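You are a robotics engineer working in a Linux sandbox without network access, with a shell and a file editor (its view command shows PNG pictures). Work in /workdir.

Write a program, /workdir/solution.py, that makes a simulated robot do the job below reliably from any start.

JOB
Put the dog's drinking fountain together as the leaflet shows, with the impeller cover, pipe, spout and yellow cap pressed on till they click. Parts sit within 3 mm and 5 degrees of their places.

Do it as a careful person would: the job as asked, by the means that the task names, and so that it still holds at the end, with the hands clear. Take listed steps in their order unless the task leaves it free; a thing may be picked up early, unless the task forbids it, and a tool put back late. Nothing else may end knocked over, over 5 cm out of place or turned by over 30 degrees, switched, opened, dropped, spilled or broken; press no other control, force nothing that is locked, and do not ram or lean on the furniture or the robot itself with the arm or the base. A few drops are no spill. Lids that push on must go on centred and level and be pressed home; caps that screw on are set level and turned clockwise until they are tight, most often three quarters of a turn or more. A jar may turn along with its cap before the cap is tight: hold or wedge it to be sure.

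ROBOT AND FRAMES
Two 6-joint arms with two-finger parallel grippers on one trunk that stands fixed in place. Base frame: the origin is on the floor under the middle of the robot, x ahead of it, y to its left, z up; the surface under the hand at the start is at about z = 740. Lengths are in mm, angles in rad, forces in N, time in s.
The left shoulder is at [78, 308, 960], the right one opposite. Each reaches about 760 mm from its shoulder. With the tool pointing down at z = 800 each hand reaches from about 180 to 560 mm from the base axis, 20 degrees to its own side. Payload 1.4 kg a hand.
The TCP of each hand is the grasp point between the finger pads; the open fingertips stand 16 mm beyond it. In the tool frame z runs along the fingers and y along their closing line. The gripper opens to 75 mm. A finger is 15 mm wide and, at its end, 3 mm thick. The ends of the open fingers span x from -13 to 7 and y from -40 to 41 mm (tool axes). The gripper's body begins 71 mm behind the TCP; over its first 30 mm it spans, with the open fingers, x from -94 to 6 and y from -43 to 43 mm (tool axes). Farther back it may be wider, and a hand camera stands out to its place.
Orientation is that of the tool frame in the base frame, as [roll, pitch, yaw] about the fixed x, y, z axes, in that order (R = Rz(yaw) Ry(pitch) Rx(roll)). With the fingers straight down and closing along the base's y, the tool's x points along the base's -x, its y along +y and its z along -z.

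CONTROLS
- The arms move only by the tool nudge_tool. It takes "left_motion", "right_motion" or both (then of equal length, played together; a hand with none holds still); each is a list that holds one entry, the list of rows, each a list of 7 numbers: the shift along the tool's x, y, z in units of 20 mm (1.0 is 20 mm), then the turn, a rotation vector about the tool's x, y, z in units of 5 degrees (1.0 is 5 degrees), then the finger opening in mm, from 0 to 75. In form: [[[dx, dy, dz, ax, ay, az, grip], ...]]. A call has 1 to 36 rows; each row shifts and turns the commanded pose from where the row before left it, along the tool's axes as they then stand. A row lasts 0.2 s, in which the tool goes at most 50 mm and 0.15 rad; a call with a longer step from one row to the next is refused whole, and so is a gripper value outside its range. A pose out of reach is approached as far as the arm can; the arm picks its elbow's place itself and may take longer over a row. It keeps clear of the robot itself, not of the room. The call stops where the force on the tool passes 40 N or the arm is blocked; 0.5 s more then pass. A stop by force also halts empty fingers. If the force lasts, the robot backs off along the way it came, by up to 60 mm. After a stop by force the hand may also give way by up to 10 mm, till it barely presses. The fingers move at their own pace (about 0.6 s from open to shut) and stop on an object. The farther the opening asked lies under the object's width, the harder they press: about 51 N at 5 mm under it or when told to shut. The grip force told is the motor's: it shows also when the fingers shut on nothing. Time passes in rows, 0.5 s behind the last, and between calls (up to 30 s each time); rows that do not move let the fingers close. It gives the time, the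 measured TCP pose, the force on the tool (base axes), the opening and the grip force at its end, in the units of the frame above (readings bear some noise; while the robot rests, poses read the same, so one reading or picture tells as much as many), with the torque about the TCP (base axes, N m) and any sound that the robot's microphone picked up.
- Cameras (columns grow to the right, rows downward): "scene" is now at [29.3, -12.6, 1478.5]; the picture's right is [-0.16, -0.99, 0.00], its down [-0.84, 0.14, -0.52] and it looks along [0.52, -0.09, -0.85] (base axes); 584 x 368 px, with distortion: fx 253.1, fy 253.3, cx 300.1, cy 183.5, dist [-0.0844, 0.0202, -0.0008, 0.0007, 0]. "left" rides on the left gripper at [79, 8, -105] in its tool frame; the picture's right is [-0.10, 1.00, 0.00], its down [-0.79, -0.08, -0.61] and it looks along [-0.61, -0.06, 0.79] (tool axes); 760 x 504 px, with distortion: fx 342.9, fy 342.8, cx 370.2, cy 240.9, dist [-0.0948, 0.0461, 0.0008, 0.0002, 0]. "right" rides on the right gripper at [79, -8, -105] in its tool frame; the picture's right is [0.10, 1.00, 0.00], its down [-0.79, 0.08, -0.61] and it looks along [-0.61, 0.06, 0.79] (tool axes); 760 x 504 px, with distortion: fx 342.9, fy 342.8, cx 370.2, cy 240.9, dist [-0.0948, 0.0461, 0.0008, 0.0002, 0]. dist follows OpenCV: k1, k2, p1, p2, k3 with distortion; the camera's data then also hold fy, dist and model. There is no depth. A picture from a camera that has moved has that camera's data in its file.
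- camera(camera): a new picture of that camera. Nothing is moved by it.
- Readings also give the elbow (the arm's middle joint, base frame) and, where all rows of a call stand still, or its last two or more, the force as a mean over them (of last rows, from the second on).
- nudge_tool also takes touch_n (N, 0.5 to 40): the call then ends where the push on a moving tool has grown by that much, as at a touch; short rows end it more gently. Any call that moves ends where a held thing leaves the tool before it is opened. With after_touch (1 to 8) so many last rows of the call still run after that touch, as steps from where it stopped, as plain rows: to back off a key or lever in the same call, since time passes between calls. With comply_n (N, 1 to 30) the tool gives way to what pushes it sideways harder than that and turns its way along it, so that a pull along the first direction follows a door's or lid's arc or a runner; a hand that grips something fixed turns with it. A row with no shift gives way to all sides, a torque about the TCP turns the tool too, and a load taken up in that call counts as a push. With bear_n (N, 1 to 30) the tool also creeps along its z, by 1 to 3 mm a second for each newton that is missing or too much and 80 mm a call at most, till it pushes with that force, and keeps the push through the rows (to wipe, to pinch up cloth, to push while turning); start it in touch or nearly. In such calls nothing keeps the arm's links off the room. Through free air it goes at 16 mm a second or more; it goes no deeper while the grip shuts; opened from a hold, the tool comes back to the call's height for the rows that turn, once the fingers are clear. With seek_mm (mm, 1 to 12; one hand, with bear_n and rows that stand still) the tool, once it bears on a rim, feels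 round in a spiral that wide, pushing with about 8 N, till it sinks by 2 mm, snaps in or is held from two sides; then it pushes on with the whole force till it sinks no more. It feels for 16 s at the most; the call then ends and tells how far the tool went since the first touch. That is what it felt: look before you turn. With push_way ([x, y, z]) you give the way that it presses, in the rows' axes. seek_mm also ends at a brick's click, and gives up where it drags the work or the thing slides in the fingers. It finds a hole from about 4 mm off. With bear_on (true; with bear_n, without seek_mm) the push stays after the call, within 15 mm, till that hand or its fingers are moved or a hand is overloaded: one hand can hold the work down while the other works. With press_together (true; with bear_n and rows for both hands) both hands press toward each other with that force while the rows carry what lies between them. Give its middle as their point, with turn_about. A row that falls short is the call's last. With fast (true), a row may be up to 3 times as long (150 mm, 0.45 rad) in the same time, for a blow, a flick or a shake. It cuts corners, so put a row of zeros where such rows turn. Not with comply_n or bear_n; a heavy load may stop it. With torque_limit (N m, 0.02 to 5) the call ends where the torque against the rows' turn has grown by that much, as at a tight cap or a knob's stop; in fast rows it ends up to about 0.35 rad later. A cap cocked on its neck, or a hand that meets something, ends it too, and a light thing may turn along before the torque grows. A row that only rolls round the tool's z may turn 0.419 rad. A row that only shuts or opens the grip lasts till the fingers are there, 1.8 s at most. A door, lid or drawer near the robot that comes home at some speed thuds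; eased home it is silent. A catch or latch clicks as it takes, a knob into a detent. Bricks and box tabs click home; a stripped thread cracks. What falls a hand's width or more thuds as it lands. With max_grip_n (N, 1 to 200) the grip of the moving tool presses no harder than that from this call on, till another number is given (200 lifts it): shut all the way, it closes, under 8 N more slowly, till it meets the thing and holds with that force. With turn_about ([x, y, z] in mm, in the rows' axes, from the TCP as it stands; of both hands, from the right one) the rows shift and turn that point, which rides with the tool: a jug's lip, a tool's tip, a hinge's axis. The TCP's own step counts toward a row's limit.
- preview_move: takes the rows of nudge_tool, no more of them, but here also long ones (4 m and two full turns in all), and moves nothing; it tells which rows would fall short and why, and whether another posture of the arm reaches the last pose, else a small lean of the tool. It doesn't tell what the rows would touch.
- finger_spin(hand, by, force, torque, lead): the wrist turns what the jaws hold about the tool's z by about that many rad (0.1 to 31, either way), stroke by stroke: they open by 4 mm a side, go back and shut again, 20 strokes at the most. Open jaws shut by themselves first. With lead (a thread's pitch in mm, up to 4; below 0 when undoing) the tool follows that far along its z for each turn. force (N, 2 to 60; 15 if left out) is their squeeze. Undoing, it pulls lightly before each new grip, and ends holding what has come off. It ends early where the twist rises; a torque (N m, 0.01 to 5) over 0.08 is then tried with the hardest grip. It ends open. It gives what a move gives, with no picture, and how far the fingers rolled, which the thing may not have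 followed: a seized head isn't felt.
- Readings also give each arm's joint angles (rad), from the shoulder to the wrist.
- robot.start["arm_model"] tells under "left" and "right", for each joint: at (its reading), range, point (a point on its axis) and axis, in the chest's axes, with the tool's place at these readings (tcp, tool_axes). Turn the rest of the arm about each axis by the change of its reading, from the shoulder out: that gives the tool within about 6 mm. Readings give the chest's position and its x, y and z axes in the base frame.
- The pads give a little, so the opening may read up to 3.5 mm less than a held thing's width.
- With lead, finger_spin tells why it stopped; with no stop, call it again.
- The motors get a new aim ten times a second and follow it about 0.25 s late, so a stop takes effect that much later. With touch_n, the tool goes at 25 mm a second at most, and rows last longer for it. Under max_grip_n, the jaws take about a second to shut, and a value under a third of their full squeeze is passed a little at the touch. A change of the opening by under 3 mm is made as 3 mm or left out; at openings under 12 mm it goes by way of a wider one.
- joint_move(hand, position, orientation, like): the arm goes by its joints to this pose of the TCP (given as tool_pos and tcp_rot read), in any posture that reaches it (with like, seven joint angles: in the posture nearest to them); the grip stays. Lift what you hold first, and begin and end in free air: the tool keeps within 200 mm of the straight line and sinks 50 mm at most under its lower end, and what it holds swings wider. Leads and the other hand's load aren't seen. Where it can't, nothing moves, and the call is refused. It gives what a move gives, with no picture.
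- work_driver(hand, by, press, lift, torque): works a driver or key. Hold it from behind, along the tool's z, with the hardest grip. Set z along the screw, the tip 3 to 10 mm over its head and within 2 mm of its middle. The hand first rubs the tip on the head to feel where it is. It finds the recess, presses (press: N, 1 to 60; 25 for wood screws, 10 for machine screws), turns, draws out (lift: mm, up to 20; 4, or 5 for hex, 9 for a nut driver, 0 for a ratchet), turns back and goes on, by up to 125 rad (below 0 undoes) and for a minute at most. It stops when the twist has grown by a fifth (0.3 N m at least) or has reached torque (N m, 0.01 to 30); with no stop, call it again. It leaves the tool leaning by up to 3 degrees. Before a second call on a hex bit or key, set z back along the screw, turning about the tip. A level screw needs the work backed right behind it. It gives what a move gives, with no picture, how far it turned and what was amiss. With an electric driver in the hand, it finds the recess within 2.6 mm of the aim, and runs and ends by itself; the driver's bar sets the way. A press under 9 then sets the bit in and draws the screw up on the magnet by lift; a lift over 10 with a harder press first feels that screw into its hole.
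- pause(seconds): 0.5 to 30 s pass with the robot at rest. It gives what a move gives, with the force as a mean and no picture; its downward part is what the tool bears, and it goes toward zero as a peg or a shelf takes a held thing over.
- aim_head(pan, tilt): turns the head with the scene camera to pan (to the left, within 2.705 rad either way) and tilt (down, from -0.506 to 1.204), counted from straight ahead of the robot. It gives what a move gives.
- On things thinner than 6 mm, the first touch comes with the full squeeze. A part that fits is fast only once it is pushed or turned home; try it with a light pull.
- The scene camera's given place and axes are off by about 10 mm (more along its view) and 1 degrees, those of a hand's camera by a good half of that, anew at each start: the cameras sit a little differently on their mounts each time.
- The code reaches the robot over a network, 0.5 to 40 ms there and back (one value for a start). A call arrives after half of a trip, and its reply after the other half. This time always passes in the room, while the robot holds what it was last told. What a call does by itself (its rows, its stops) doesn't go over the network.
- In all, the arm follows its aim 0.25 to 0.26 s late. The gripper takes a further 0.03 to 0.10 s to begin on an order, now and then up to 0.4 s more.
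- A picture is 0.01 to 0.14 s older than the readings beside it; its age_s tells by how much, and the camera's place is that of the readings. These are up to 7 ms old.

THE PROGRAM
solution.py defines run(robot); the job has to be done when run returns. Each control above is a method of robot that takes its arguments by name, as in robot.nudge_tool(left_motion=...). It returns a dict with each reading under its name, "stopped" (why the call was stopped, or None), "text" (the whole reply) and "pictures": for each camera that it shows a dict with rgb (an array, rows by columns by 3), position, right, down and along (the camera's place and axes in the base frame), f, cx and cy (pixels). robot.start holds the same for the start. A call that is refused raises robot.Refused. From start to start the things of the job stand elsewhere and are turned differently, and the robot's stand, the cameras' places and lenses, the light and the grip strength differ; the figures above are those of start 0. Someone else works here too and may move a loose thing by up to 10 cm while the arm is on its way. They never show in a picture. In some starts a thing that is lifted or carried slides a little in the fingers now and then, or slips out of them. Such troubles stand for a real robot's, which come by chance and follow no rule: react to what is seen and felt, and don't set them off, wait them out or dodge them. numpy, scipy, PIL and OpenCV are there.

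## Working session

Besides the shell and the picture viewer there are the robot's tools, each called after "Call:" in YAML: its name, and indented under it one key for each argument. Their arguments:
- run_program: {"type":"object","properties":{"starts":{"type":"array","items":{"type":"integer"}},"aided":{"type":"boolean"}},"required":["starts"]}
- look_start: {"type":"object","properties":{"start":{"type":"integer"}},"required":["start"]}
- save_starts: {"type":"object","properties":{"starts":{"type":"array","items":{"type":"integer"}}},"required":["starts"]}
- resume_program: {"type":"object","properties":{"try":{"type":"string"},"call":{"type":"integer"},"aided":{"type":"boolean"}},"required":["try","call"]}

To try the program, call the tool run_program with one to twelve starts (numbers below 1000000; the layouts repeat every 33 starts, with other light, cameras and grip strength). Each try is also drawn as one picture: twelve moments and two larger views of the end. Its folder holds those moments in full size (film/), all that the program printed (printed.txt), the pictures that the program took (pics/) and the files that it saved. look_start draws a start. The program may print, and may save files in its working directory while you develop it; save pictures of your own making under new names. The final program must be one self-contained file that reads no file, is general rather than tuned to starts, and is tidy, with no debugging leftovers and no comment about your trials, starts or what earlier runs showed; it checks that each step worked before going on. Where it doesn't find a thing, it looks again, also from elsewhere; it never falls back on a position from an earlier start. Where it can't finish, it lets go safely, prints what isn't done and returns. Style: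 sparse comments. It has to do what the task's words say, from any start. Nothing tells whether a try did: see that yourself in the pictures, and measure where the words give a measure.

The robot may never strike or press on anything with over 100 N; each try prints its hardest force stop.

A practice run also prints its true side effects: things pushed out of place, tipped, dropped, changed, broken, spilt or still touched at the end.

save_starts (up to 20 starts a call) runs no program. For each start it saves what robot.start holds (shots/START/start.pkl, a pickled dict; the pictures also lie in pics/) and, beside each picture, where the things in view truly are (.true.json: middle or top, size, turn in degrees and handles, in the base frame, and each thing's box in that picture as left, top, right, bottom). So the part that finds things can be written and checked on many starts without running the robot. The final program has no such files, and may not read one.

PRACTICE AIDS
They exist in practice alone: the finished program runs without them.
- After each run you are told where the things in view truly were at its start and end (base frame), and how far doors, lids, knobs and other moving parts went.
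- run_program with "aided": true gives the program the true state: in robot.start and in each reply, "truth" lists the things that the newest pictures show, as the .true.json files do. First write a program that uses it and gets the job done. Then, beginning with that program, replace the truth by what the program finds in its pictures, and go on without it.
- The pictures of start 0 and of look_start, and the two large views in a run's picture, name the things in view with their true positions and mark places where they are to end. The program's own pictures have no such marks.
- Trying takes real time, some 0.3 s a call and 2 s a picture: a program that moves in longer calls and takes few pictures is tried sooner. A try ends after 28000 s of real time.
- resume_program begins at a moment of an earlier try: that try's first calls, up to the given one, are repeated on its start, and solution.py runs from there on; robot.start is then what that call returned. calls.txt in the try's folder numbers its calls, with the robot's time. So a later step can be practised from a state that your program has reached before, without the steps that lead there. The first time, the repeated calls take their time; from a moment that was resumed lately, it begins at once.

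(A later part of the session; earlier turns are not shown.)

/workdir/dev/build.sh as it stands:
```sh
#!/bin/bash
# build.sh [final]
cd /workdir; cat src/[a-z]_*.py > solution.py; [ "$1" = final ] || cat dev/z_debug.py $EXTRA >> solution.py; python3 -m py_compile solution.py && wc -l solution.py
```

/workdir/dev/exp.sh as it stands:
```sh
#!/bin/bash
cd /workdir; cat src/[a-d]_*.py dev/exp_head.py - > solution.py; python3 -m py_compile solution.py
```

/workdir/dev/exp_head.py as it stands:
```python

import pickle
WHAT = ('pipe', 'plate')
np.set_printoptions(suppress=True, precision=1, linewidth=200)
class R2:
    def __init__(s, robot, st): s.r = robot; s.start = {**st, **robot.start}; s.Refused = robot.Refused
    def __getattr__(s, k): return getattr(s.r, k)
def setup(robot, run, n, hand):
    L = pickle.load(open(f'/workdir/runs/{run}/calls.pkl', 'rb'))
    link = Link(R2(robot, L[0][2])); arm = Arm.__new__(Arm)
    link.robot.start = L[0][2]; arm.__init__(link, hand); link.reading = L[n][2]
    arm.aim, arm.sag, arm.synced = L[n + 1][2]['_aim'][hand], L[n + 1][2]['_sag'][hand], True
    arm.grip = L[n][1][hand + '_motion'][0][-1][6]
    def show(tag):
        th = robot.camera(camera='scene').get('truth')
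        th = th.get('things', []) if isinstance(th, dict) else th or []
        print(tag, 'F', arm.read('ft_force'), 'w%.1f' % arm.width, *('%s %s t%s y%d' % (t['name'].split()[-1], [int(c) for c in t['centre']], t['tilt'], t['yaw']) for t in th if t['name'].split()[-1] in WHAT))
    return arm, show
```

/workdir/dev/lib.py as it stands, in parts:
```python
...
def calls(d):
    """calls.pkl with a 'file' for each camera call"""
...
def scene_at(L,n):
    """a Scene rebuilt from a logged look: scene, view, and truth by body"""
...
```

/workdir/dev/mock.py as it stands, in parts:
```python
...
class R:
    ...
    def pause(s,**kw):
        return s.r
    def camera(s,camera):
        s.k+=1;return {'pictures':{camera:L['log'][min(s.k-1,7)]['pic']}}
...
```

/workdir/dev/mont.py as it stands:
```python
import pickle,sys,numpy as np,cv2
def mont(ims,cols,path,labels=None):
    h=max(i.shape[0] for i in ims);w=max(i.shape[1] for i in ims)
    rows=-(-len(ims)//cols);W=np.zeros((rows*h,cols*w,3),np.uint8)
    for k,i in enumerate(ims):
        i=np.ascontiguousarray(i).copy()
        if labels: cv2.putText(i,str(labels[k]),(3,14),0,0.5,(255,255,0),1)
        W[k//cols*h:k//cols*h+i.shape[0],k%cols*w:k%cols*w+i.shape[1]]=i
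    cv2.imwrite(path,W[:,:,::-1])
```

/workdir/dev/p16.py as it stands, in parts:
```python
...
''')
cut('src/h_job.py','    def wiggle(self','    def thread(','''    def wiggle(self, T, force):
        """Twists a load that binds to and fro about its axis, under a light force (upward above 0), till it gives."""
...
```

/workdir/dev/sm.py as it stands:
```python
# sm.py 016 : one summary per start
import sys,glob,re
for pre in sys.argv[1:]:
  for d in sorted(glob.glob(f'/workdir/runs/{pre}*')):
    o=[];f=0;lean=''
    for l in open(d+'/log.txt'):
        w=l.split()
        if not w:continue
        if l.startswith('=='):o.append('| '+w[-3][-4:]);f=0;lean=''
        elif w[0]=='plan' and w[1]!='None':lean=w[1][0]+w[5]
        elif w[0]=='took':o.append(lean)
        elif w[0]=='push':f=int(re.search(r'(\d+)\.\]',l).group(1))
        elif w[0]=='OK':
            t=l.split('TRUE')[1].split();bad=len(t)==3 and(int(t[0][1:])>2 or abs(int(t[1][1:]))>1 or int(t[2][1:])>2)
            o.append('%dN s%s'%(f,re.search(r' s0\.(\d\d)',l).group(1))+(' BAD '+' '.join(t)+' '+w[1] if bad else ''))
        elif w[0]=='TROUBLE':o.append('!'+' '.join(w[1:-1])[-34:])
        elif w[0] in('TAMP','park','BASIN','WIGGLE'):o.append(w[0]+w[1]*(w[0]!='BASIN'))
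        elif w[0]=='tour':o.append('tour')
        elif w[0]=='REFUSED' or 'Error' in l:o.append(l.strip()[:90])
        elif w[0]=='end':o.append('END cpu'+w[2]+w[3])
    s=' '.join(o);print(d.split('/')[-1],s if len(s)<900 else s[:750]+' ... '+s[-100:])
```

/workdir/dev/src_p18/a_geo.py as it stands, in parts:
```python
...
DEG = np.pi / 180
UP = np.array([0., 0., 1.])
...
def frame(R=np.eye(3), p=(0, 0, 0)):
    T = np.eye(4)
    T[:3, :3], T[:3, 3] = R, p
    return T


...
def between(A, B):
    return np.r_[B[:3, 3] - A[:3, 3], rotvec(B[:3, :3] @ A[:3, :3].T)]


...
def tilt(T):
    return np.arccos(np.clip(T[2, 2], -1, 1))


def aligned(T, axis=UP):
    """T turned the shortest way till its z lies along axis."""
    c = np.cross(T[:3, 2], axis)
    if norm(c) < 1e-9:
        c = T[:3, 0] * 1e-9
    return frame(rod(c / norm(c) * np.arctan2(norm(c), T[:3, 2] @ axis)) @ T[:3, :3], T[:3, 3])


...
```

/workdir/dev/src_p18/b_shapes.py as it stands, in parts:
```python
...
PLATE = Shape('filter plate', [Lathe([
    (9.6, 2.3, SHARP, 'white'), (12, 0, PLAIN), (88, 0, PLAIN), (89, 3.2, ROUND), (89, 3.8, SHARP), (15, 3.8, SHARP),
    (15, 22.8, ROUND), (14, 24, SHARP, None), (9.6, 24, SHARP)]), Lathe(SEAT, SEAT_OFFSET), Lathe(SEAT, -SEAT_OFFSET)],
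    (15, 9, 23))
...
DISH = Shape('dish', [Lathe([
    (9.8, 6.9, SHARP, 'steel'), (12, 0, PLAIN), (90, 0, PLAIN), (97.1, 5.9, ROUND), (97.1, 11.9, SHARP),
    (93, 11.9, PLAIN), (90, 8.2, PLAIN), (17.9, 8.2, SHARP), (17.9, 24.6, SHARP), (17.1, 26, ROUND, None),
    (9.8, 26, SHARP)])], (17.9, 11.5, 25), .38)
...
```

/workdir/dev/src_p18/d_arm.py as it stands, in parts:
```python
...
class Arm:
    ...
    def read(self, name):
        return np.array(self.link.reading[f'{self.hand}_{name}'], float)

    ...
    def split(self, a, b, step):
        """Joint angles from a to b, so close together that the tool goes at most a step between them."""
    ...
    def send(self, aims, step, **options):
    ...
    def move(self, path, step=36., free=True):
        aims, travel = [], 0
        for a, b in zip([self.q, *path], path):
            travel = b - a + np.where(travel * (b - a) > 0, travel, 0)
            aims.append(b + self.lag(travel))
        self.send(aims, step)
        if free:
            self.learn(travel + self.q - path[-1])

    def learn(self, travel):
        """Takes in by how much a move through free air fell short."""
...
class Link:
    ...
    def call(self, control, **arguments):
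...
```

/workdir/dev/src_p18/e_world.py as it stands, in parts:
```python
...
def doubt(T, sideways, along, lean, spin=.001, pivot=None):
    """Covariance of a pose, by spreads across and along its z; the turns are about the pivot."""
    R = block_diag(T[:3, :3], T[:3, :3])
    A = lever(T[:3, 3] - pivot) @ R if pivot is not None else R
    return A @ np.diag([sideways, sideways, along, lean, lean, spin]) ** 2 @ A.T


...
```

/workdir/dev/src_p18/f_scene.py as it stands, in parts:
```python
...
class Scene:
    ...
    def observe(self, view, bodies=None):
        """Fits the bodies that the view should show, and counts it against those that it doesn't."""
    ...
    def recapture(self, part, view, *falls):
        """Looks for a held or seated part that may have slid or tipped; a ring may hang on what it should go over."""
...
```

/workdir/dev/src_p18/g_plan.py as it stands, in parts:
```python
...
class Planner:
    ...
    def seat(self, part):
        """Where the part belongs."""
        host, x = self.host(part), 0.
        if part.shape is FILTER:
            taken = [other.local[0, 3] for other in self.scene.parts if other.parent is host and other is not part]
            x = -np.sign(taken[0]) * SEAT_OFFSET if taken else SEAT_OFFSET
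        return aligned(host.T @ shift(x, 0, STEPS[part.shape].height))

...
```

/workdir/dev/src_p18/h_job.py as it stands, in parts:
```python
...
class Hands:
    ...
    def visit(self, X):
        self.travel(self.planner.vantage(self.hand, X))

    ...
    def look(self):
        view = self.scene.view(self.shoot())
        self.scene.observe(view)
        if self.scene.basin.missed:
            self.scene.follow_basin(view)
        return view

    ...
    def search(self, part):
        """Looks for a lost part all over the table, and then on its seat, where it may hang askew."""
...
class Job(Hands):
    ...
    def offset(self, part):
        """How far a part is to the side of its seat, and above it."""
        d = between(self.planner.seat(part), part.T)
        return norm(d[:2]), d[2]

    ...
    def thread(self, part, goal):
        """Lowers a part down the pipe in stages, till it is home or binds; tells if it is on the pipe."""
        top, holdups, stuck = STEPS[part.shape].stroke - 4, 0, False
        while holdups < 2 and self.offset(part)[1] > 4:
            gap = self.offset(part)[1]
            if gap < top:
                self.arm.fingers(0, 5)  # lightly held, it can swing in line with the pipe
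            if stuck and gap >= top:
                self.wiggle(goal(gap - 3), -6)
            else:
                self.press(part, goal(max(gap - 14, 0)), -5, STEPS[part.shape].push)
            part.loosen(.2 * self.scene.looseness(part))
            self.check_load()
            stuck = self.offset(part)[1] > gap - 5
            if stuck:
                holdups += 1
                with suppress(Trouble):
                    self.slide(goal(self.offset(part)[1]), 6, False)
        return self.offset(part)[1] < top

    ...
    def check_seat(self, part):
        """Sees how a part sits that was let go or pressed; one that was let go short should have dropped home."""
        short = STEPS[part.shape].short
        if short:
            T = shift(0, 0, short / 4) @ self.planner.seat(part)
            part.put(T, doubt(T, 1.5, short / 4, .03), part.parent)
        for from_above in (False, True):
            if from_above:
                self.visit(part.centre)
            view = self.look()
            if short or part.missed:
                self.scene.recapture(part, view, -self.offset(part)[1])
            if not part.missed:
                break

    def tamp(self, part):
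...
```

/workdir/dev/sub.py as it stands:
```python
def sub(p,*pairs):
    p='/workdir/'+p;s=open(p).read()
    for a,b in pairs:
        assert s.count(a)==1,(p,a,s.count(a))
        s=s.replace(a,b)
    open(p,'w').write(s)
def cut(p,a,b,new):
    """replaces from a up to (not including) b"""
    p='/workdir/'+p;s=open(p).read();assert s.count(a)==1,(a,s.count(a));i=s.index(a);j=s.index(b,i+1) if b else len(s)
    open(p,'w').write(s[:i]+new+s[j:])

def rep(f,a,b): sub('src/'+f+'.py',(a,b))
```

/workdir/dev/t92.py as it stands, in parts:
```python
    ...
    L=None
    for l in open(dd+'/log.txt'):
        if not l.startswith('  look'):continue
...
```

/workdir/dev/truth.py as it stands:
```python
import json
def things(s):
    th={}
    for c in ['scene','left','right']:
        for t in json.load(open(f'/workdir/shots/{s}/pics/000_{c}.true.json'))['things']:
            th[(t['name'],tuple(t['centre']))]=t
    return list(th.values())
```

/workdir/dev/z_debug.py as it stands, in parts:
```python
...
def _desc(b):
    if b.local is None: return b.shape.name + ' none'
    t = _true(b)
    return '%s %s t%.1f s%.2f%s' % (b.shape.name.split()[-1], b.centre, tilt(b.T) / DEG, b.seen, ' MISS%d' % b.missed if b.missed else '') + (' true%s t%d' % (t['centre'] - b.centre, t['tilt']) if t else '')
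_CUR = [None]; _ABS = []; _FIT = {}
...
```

View /workdir/out/a.png

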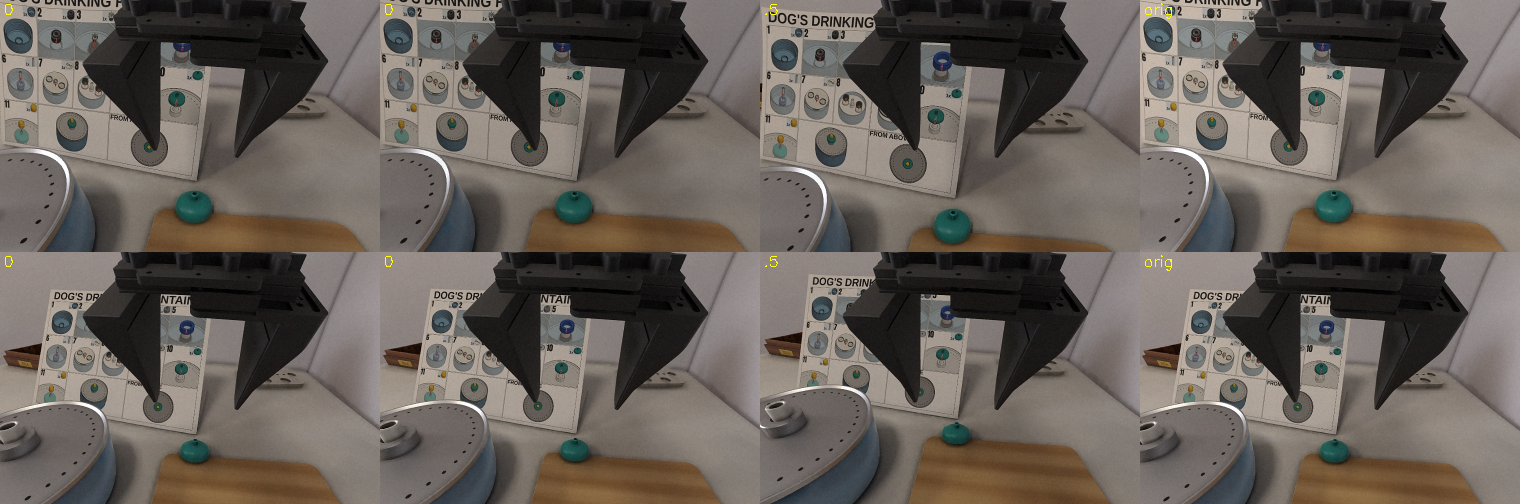

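```bash
cd /workdir && bash dev/exp.sh <<'E'
def flow(a, b):
    a, b = (cv2.cvtColor(x, cv2.COLOR_RGB2GRAY) for x in (a, b))
    m = np.zeros_like(a); m[:230] = 255
    p = cv2.goodFeaturesToTrack(cv2.GaussianBlur(a, (0, 0), 1.5), 60, .05, 12, mask=m)
    q, ok, _ = cv2.calcOpticalFlowPyrLK(a, b, p, None, winSize=(25, 25), maxLevel=4)
    return np.median((q - p)[ok[:, 0] > 0, 0], 0)
def run(robot):
    L = pickle.load(open('/workdir/runs/048_start331/calls.pkl', 'rb')); last = L[310][2]; np.set_printoptions(precision=2)
    for n in range(312, 422):
        name, kw, _ = L[n]
        if name != 'camera':
            try: r = getattr(robot, name)(**kw)
            except robot.Refused: continue
            before, last, rows = last, r, max([len(v[0]) for k, v in kw.items() if 'motion' in k] + [0]); continue
        h = kw['camera']; pics = [robot.camera(camera=h)['pictures'][h]['rgb']]
        for k in range(2):
            r = robot.pause(seconds=.5); pics.append(robot.camera(camera=h)['pictures'][h]['rgb'])
        dq = (np.array(last[h + '_joint angles']) - before[h + '_joint angles'])[[0, 1, 3, 4, 5, 6]]
        print(n, h[0], 'dq', dq, 'rows', rows, 'flow', flow(pics[0], pics[1]), flow(pics[1], pics[2]), 'dread', np.array(r[h + '_tool_pos']) - last[h + '_tool_pos'])
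        last = r
E
```

```text
(no output)
```

Call:
resume_program:
  try: "048_start331"
  call: 311

```text
start 331: the program ran to its end; ended at 518 s after 278 calls; force stops 0; side effects: none; picture: runs/050_start331/film.png
truly, at the start (base frame, mm): fountain basin middle [516.0, -87.0, 786.0], turned 70.0 degrees; pump motor middle [361.0, 129.0, 763.0], turned -172.0 degrees; pump impeller middle [410.0, 109.0, 763.0], turned -91.0 degrees; foam ring middle [401.0, -284.0, 761.0], turned 149.0 degrees; filter plate middle [551.0, 298.0, 761.0], turned -67.0 degrees; carbon filter middle [378.0, 301.0, 758.0], turned -92.0 degrees; carbon filter middle [375.0, 211.0, 758.0], turned -92.0 degrees; drinking dish middle [577.0, -459.0, 760.0], turned -96.0 degrees; impeller cover middle [521.0, 98.0, 764.0], turned -178.0 degrees; riser pipe middle [571.0, 95.0, 788.0], turned -92.0 degrees; dome spout middle [612.0, -291.0, 761.0], turned 68.0 degrees; spout cap middle [365.0, -383.0, 757.0], turned -60.0 degrees; drying board middle [475.0, 208.0, 744.0], turned -92.0 degrees; drying board middle [480.0, -375.0, 744.0], turned -89.0 degrees
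truly, at the end (base frame, mm): fountain basin middle [517.0, -87.0, 786.0], turned 70.0 degrees; drinking dish middle [517.0, -86.0, 839.0], turned -48.0 degrees; dome spout middle [517.0, -86.0, 870.0], turned 81.0 degrees; leaflet middle [776.0, -91.0, 873.0], turned -95.0 degrees; drying board middle [480.0, -375.0, 744.0], turned -89.0 degrees; drying board middle [475.0, 208.0, 744.0], turned -92.0 degrees
r dq [ 0.86 -0.39  0.32  0.33  0.01  0.03] rows 12 flow [-0.02 -0.01] [0.03 0.14] dread [ 0.   0.1 -0.1]
366 r dq [-0.19  0.57 -0.74  0.17 -0.01 -0.1 ] rows 7 flow [0.05 0.26] [0.   0.04] dread [-0.3  0.  -0.2]
368 r dq [-0.78 -0.15  0.21 -0.06 -0.03 -0.31] rows 10 flow [-0.04 -0.02] [-0.07  0.01] dread [ 0.1 -0.3 -0.2]
370 r dq [-0.24 -0.71  0.77 -0.06 -0.01 -0.08] rows 7 flow [0.29 0.2 ] [-0.03  0.02] dread [-0.1  0.1  0. ]
373 l dq [ 0.99 -0.04  0.04  0.01  0.05  0.67] rows 8 flow [-0.12  0.03] [-0.17  0.06] dread [0.1 0.1 0. ]
375 l dq [ 0.06  0.49 -0.56 -0.03  0.07  0.05] rows 5 flow [ 0.47 -1.68] [ 0.04 -0.04] dread [ 1.1 -0.6  0.4]
377 l dq [-0.51  0.18 -0.26  0.19 -0.07 -0.2 ] rows 6 flow [0.72 0.05] [0.02 0.02] dread [ 0.   0.  -0.1]
379 l dq [-0.45 -0.69  0.84 -0.16 -0.01 -0.17] rows 7 flow [-0.19 -0.12] [-0.1   0.08] dread [ 0.2 -0.5  0. ]
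382 r dq [ 0.64  1.13 -1.29 -0.03  0.18  0.39] rows 14 flow [  2.18 -16.74] [ 0.07 -0.24] dread [-1.   0.5 -1.5]
384 r dq [-0.05  0.02 -0.05 -0.02 -0.18 -0.2 ] rows 3 flow [-0.01  0.21] [0.03 0.05] dread [-0.3  0.  -0.8]
386 r dq [-0.04  0.04  0.41 -0.51 -0.19 -0.23] rows 7 flow [0.19 0.01] [-0.02 -0.01] dread [0.1 0.1 0.4]
388 r dq [-0.   -0.02  0.19 -0.18 -0.01 -0.  ] rows 4 flow [-0.   -0.18] [0.01 0.  ] dread [ 0.   0.2 -0.4]
391 r dq [ 0.   -0.03 -0.03  0.07  0.   -0.01] rows 3 flow [-0.01  0.18] [0.04 0.01] dread [ 0.1 -0.4  0.3]
393 r dq [ 0.49 -0.6   0.56 -0.29  0.22  0.27] rows 12 flow [-0.08  0.16] [-0.    0.01] dread [ 0.   0.2 -0.7]
395 r dq [-0.02  0.03  0.04 -0.07 -0.08 -0.09] rows 2 flow [0.06 0.1 ] [0.06 0.12] dread [-0.2  0.   0.2]
397 r dq [-0.    0.01  0.02 -0.03 -0.   -0.  ] rows 1 flow [-0.02  0.75] [0.02 0.12] dread [-0.3  0.1 -0.5]
399 r dq [ 0.    0.01  0.01 -0.01  0.    0.  ] rows 1 flow [-0.01  0.1 ] [-0.01  0.11] dread [-0.1 -0.1  0. ]
404 r dq [ 0.   -0.01 -0.01  0.    0.    0.  ] rows 4 flow [ 0.01 -0.31] [-0.    0.03] dread [-0.3  0.5 -0.3]
407 r dq [ 0.   -0.05 -0.07  0.11  0.    0.  ] rows 4 flow [-0.01 -0.17] [ 0.   -0.16] dread [ 0.  -0.1 -0.1]
410 r dq [ 0.   -0.01  0.06 -0.06  0.01  0.  ] rows 1 flow [-0.38  2.44] [-0.09  0.15] dread [-0.9 -0.4 -1. ]
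412 r dq [ 0.01 -0.01  0.08 -0.06  0.01  0.  ] rows 1 flow [-0.07 -0.13] [-0.05 -0.05] dread [-0.1 -0.1 -0.5]
414 r dq [-0.   -0.01  0.04 -0.03 -0.    0.  ] rows 1 flow [-0.02 -0.04] [-0.02 -0.02] dread [ 0.  -0.1  0.1]
421 r dq [ 0.    0.01 -0.11  0.09  0.    0.  ] rows 2 flow [-0.06 -0.05] [-0.04 -0.04] dread [ 0.2 -0.2 -0.1]
```

```bash
cd /workdir && cat runs/050_start331/printed.txt | head -32 | cut -c1-140
```

```text
313 r dq [-0.43  0.33 -0.65  0.41  0.01  0.02] rows 7 flow [  3.18 -14.25] [-0.   -0.31] dread [-4.4 -0.8 -7.9]
315 r dq [ 0.01 -0.58  0.95 -0.44  0.01  0.02] rows 7 flow [-6.2  30.94] [-0.11  0.11] dread [-0.1 -0.3  0.8]
319 r dq [ 0.33 -0.11  0.09  0.65 -0.04  0.11] rows 7 flow [-0.35  1.06] [-0.02 -0.04] dread [-0.5  0.9  0.1]
321 r dq [-0.01  0.07 -0.09  0.   -0.   -0.01] rows 2 flow [ 0.2  -0.73] [ 0.07 -0.03] dread [ 0.9  0.3 -0.1]
323 r dq [-0.66  0.24 -0.37 -0.02  0.06 -0.23] rows 9 flow [ 0.02 -0.01] [-0.02  0.02] dread [0.3 0.5 0.1]
327 r dq [-0.26 -0.47  0.62  0.01  0.03 -0.1 ] rows 7 flow [0.02 0.08] [-0.01 -0.03] dread [ 0.1  0.3 -0.1]
332 l dq [ 1.13  0.19 -0.1   0.24 -0.03  0.37] rows 9 flow [ 0.38 -0.22] [ 0.   -0.01] dread [0.  0.1 0.1]
334 l dq [ 0.01  0.53 -0.78 -0.    0.01  0.04] rows 7 flow [-0.05 -0.49] [0.   0.21] dread [ 0.  -0.4  0.7]
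336 l dq [-0.38  0.03 -0.01 -0.01  0.01 -0.13] rows 5 flow [0.02 0.05] [-0.04  0.04] dread [-0.1  0.3 -0.4]
338 l dq [-0.19 -0.7   0.94 -0.    0.02 -0.08] rows 7 flow [-0.    0.09] [-0.01  0.02] dread [-0.1 -0.3  0.1]
341 r dq [ 0.62  1.15 -1.31 -0.05  0.16  0.43] rows 14 flow [  0.13 -22.33] [-0.   -0.19] dread [-0.6  0.  -0.4]
343 r dq [-0.02 -0.58  0.95 -0.43 -0.14 -0.19] rows 9 flow [-0.97  1.25] [0.04 0.01] dread [ 0.   0.2 -0.8]
345 r dq [-0.01  0.58 -0.95  0.43 -0.02 -0.05] rows 9 flow [ 0.49 -6.39] [ 0.08 -0.24] dread [-2.  -0.2 -2.7]
347 r dq [ 0.   -0.58  0.94 -0.44  0.01  0.04] rows 9 flow [-0.75  4.77] [-0.02  0.06] dread [-1.5 -0.8 -1.7]
349 r dq [ 0.    0.59 -0.97  0.42 -0.01 -0.03] rows 9 flow [  2.87 -21.19] [-0.02 -0.19] dread [-2.2 -0.2 -2.5]
352 r dq [ 0.    0.09  0.24 -0.32  0.    0.  ] rows 5 flow [-0.05  0.08] [-0.09  0.08] dread [-0.1 -0.1  0.1]
356 r dq [ 0.01 -0.3   0.14  0.4   0.04  0.07] rows 6 flow [-0.1   0.06] [-0.05  0.01] dread [ 0.  -0.2 -0.5]
358 r dq [-0.01  0.51 -0.88  0.4  -0.   -0.01] rows 7 flow [  5.66 -36.54] [ 0.08 -0.2 ] dread [-1.3 -0.8 -3. ]
360 r dq [ 0.   -0.56  0.93 -0.42  0.01  0.01] rows 9 flow [-2.71 11.04] [-0.06  0.19] dread [0.7 0.4 0.5]
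364 r dq [ 0.86 -0.39  0.32  0.33  0.01  0.03] rows 12 flow [-0.02 -0.01] [0.03 0.14] dread [ 0.   0.1 -0.1]
366 r dq [-0.19  0.57 -0.74  0.17 -0.01 -0.1 ] rows 7 flow [0.05 0.26] [0.   0.04] dread [-0.3  0.  -0.2]
368 r dq [-0.78 -0.15  0.21 -0.06 -0.03 -0.31] rows 10 flow [-0.04 -0.02] [-0.07  0.01] dread [ 0.1 -0.3 -0.2]
370 r dq [-0.24 -0.71  0.77 -0.06 -0.01 -0.08] rows 7 flow [0.29 0.2 ] [-0.03  0.02] dread [-0.1  0.1  0. ]
373 l dq [ 0.99 -0.04  0.04  0.01  0.05  0.67] rows 8 flow [-0.12  0.03] [-0.17  0.06] dread [0.1 0.1 0. ]
375 l dq [ 0.06  0.49 -0.56 -0.03  0.07  0.05] rows 5 flow [ 0.47 -1.68] [ 0.04 -0.04] dread [ 1.1 -0.6  0.4]
377 l dq [-0.51  0.18 -0.26  0.19 -0.07 -0.2 ] rows 6 flow [0.72 0.05] [0.02 0.02] dread [ 0.   0.  -0.1]
379 l dq [-0.45 -0.69  0.84 -0.16 -0.01 -0.17] rows 7 flow [-0.19 -0.12] [-0.1   0.08] dread [ 0.2 -0.5  0. ]
382 r dq [ 0.64  1.13 -1.29 -0.03  0.18  0.39] rows 14 flow [  2.18 -16.74] [ 0.07 -0.24] dread [-1.   0.5 -1.5]
384 r dq [-0.05  0.02 -0.05 -0.02 -0.18 -0.2 ] rows 3 flow [-0.01  0.21] [0.03 0.05] dread [-0.3  0.  -0.8]
386 r dq [-0.04  0.04  0.41 -0.51 -0.19 -0.23] rows 7 flow [0.19 0.01] [-0.02 -0.01] dread [0.1 0.1 0.4]
388 r dq [-0.   -0.02  0.19 -0.18 -0.01 -0.  ] rows 4 flow [-0.   -0.18] [0.01 0.  ] dread [ 0.   0.2 -0.4]
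391 r dq [ 0.   -0.03 -0.03  0.07  0.   -0.01] rows 3 flow [-0.01  0.18] [0.04 0.01] dread [ 0.1 -0.4  0.3]
```

```bash
cd /workdir && cat > dev/p19.py <<'E'
from sub import *
rep('d_arm','''        aims, travel = [], 0
''','''        aims, travel, swing = [], 0, np.ptp([self.q, *path], axis=0)
''')
rep('d_arm','''        self.send(aims, step)
        if free:
''','''        self.send(aims, step)
        if swing[2] > .4:  # after a wide swing of the elbow the hand takes a moment to settle
            self.link.call('pause', seconds=.5)
        if free:
''')
rep('h_job','''            if short or part.missed:
                self.scene.recapture(part, view, -self.offset(part)[1])
''','''            gap = self.offset(part)[1]
            if short or part.missed or gap > 5:
                self.scene.recapture(part, view, -gap)
''')
E
cd dev && python3 p19.py && cd .. && OMP_NUM_THREADS=1 python3 - <<'E'
import sys; sys.path.insert(0,'dev')
from lib import *
L=calls('048_start326')
for n in (355,368):
    sc,v,tr=scene_at(L,n);P=Planner(sc);p=[b for b in sc.parts if b.shape is DISH][0];p.seen=.34
    d=between(P.seat(p),p.T);print(n,d[:3],tilt(p.T)/DEG)
    sc.recapture(p,v,-d[2]);print('  ->',between(P.seat(p),p.T)[:3],tilt(p.T)/DEG,p.seen)
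E
```

```text
355 [-2.25 -2.11 15.27] 5.851890418669849
  -> [ 5.73  5.68 -2.31] 0.8190462588049433 0.5142287741983064
368 [-4.02 -6.92 10.57] 4.476599957162032
  -> [ 0.89  0.86 -1.88] 0.16067812841540863 0.6488418899145005
```

```bash
cd /workdir && cat > dev/p20.py <<'E'
from sub import *
cut('src/h_job.py','''        short = STEPS[part.shape].short
''','''            if not part.missed:
                break
''','''        step, gap = STEPS[part.shape], self.offset(part)[1]
        short = gap if step.threads and gap > 4 else step.short
        if short:
            T = frame(aligned(part.T)[:3, :3], self.planner.seat(part)[:3, 3] + short / 4 * UP)
            part.put(T, doubt(T, 1.5, short / 4, .03, .001 + .03 * (part.shape is PLATE)), part.parent)
        for from_above in (False, True):
            if from_above:
                self.visit(part.centre)
            view = self.look()
            gap = self.offset(part)[1]
            if short or part.missed:
                self.scene.recapture(part, view, -gap, *[short - gap] * step.threads)
''')
E
cd dev && python3 p20.py && cd .. && sed -n '/def check_seat/,/def tamp/p' src/h_job.py && OMP_NUM_THREADS=1 python3 - <<'E'
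import sys,re; sys.path.insert(0,'dev')
from lib import *
# every release of a threaded part above gap 4, replayed with the new check
for dd in sorted(glob.glob('runs/0[34][3458]_*')):
    if not os.path.exists(dd+'/log.txt') or not os.path.exists(dd+'/calls.pkl'):continue
    ls=open(dd+'/log.txt').read().split('\n');cur=None;L=None
    for i,l in enumerate(ls):
        if l.startswith('=='):cur=l.split()[-3]
        if l.startswith(' release') and cur in('plate','dish'):
            prev=[x for x in ls[:i] if x.startswith('  look')][-1];nxt=[x for x in ls[i:] if x.startswith('  look')][0]
            m=re.search(r'seat\[([^\]]*)\]',prev)
            if not m or float(m.group(1).split()[2])<=4:continue
            gap=float(m.group(1).split()[2]);L=L or calls(dd);n0,n=int(prev.split()[1][1:]),int(nxt.split()[1][1:])
            sc0,_,_=scene_at(L,n0);sc,v,tr=scene_at(L,n);P=Planner(sc);sh=PLATE if cur=='plate' else DISH
            p=[b for b in sc.parts if b.shape is sh][0];p0=[b for b in sc0.parts if b.shape is sh][0];old=between(P.seat(p),p.T)[:3]
            T = frame(aligned(p0.T)[:3, :3], P.seat(p)[:3, 3] + gap / 4 * UP);p.seen=.65
            p.put(T, doubt(T, 1.5, gap / 4, .03, .001 + .03 * (sh is PLATE)), sc.basin);sc.observe(v,[p]);g=between(P.seat(p),p.T)[2];sc.recapture(p,v,-g,gap-g)
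            print(dd[5:],cur,n,'gap',gap,'old',old,re.search(r't\S+ s0\.\d+',nxt.split(']')[1]).group(0),'new',between(P.seat(p),p.T)[:3],'t%.1f s%.2f'%(tilt(p.T)/DEG,p.seen),p.missed,'true z',tr[p]['centre'][2] if p in tr else None,flush=True)
E
```

```text
    def check_seat(self, part):
        """Sees how a part sits that was let go or pressed; one that was let go short should have dropped home."""
        step, gap = STEPS[part.shape], self.offset(part)[1]
        short = gap if step.threads and gap > 4 else step.short
        if short:
            T = frame(aligned(part.T)[:3, :3], self.planner.seat(part)[:3, 3] + short / 4 * UP)
            part.put(T, doubt(T, 1.5, short / 4, .03, .001 + .03 * (part.shape is PLATE)), part.parent)
        for from_above in (False, True):
            if from_above:
                self.visit(part.centre)
            view = self.look()
            gap = self.offset(part)[1]
            if short or part.missed:
                self.scene.recapture(part, view, -gap, *[short - gap] * step.threads)
            if not part.missed:
                break

    def tamp(self, part):
033_start233 plate 212 gap 33.0 old [-2.19  2.27 32.75] t0.3 s0.63 new [-0.72  0.19  0.31] t0.4 s0.77 0 true z 818.0
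033_start233 dish 319 gap 31.0 old [-0.35 -0.22 31.03] t0.3 s0.70 new [-0.03 -0.66  0.96] t1.4 s0.55 0 true z 839.0
033_start235 plate 203 gap 55.4 old [ 0.55  0.34 55.37] t0.4 s0.65 new [-0.09 -0.81 -0.22] t0.2 s0.76 0 true z 818.0
033_start235 dish 315 gap 24.9 old [ 4.22  3.34 24.85] t7.8 s0.61 new [-0.16  1.98 -1.94] t0.2 s0.55 0 true z 839.0
033_start241 plate 329 gap 17.3 old [-0.86  0.82  0.98] t0.1 s0.74 new [-0.56  0.51  0.93] t0.1 s0.74 0 true z 818.0
034_start239 plate 206 gap 58.2 old [ 0.91  0.54 56.99] t0.3 s0.65 new [-1.03  1.28 -0.85] t0.1 s0.78 0 true z None
034_start301 dish 316 gap 9.7 old [ 1.5  -0.08  0.58] t0.6 s0.44 new [-0.41 -1.49  1.06] t0.9 s0.59 0 true z None
034_start304 plate 951 gap 33.7 old [  6.15 -10.58  21.49] t34.8 s0.41 new [ 5.98 -8.05 18.17] t40.8 s0.54 0 true z None
034_start304 plate 999 gap 53.9 old [ 9.77  2.88 53.88] t13.8 s0.67 new [ 0.   -0.   13.47] t0.0 s0.65 1 true z None
045_start312 plate 353 gap 10.5 old [-0.71 -0.19  0.53] t0.3 s0.72 new [-0.49 -0.09  0.57] t0.2 s0.72 0 true z 818.0
048_start326 dish 355 gap 28.7 old [-2.25 -2.11 15.27] t5.9 s0.34 new [ 3.55  3.86 -2.28] t0.5 s0.58 0 true z None
048_start331 dish 311 gap 28.1 old [-0.4   0.21 28.31] t0.3 s0.69 new [ 1.08  1.02 -1.95] t0.5 s0.60 0 true z None
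```

```bash
cd /workdir && bash dev/build.sh && cp -r src dev/src_p20 && awk 'length>120' src/*.py; cat > dev/rep.sh <<'E'
python3 dev/sm.py $1; for d in runs/$1_*; do echo -n "${d: -3}:$(grep -o snap $d/log.txt | wc -l) $(head -3 $d/printed.txt) "; done; echo
E
```

```text
2103 solution.py
```

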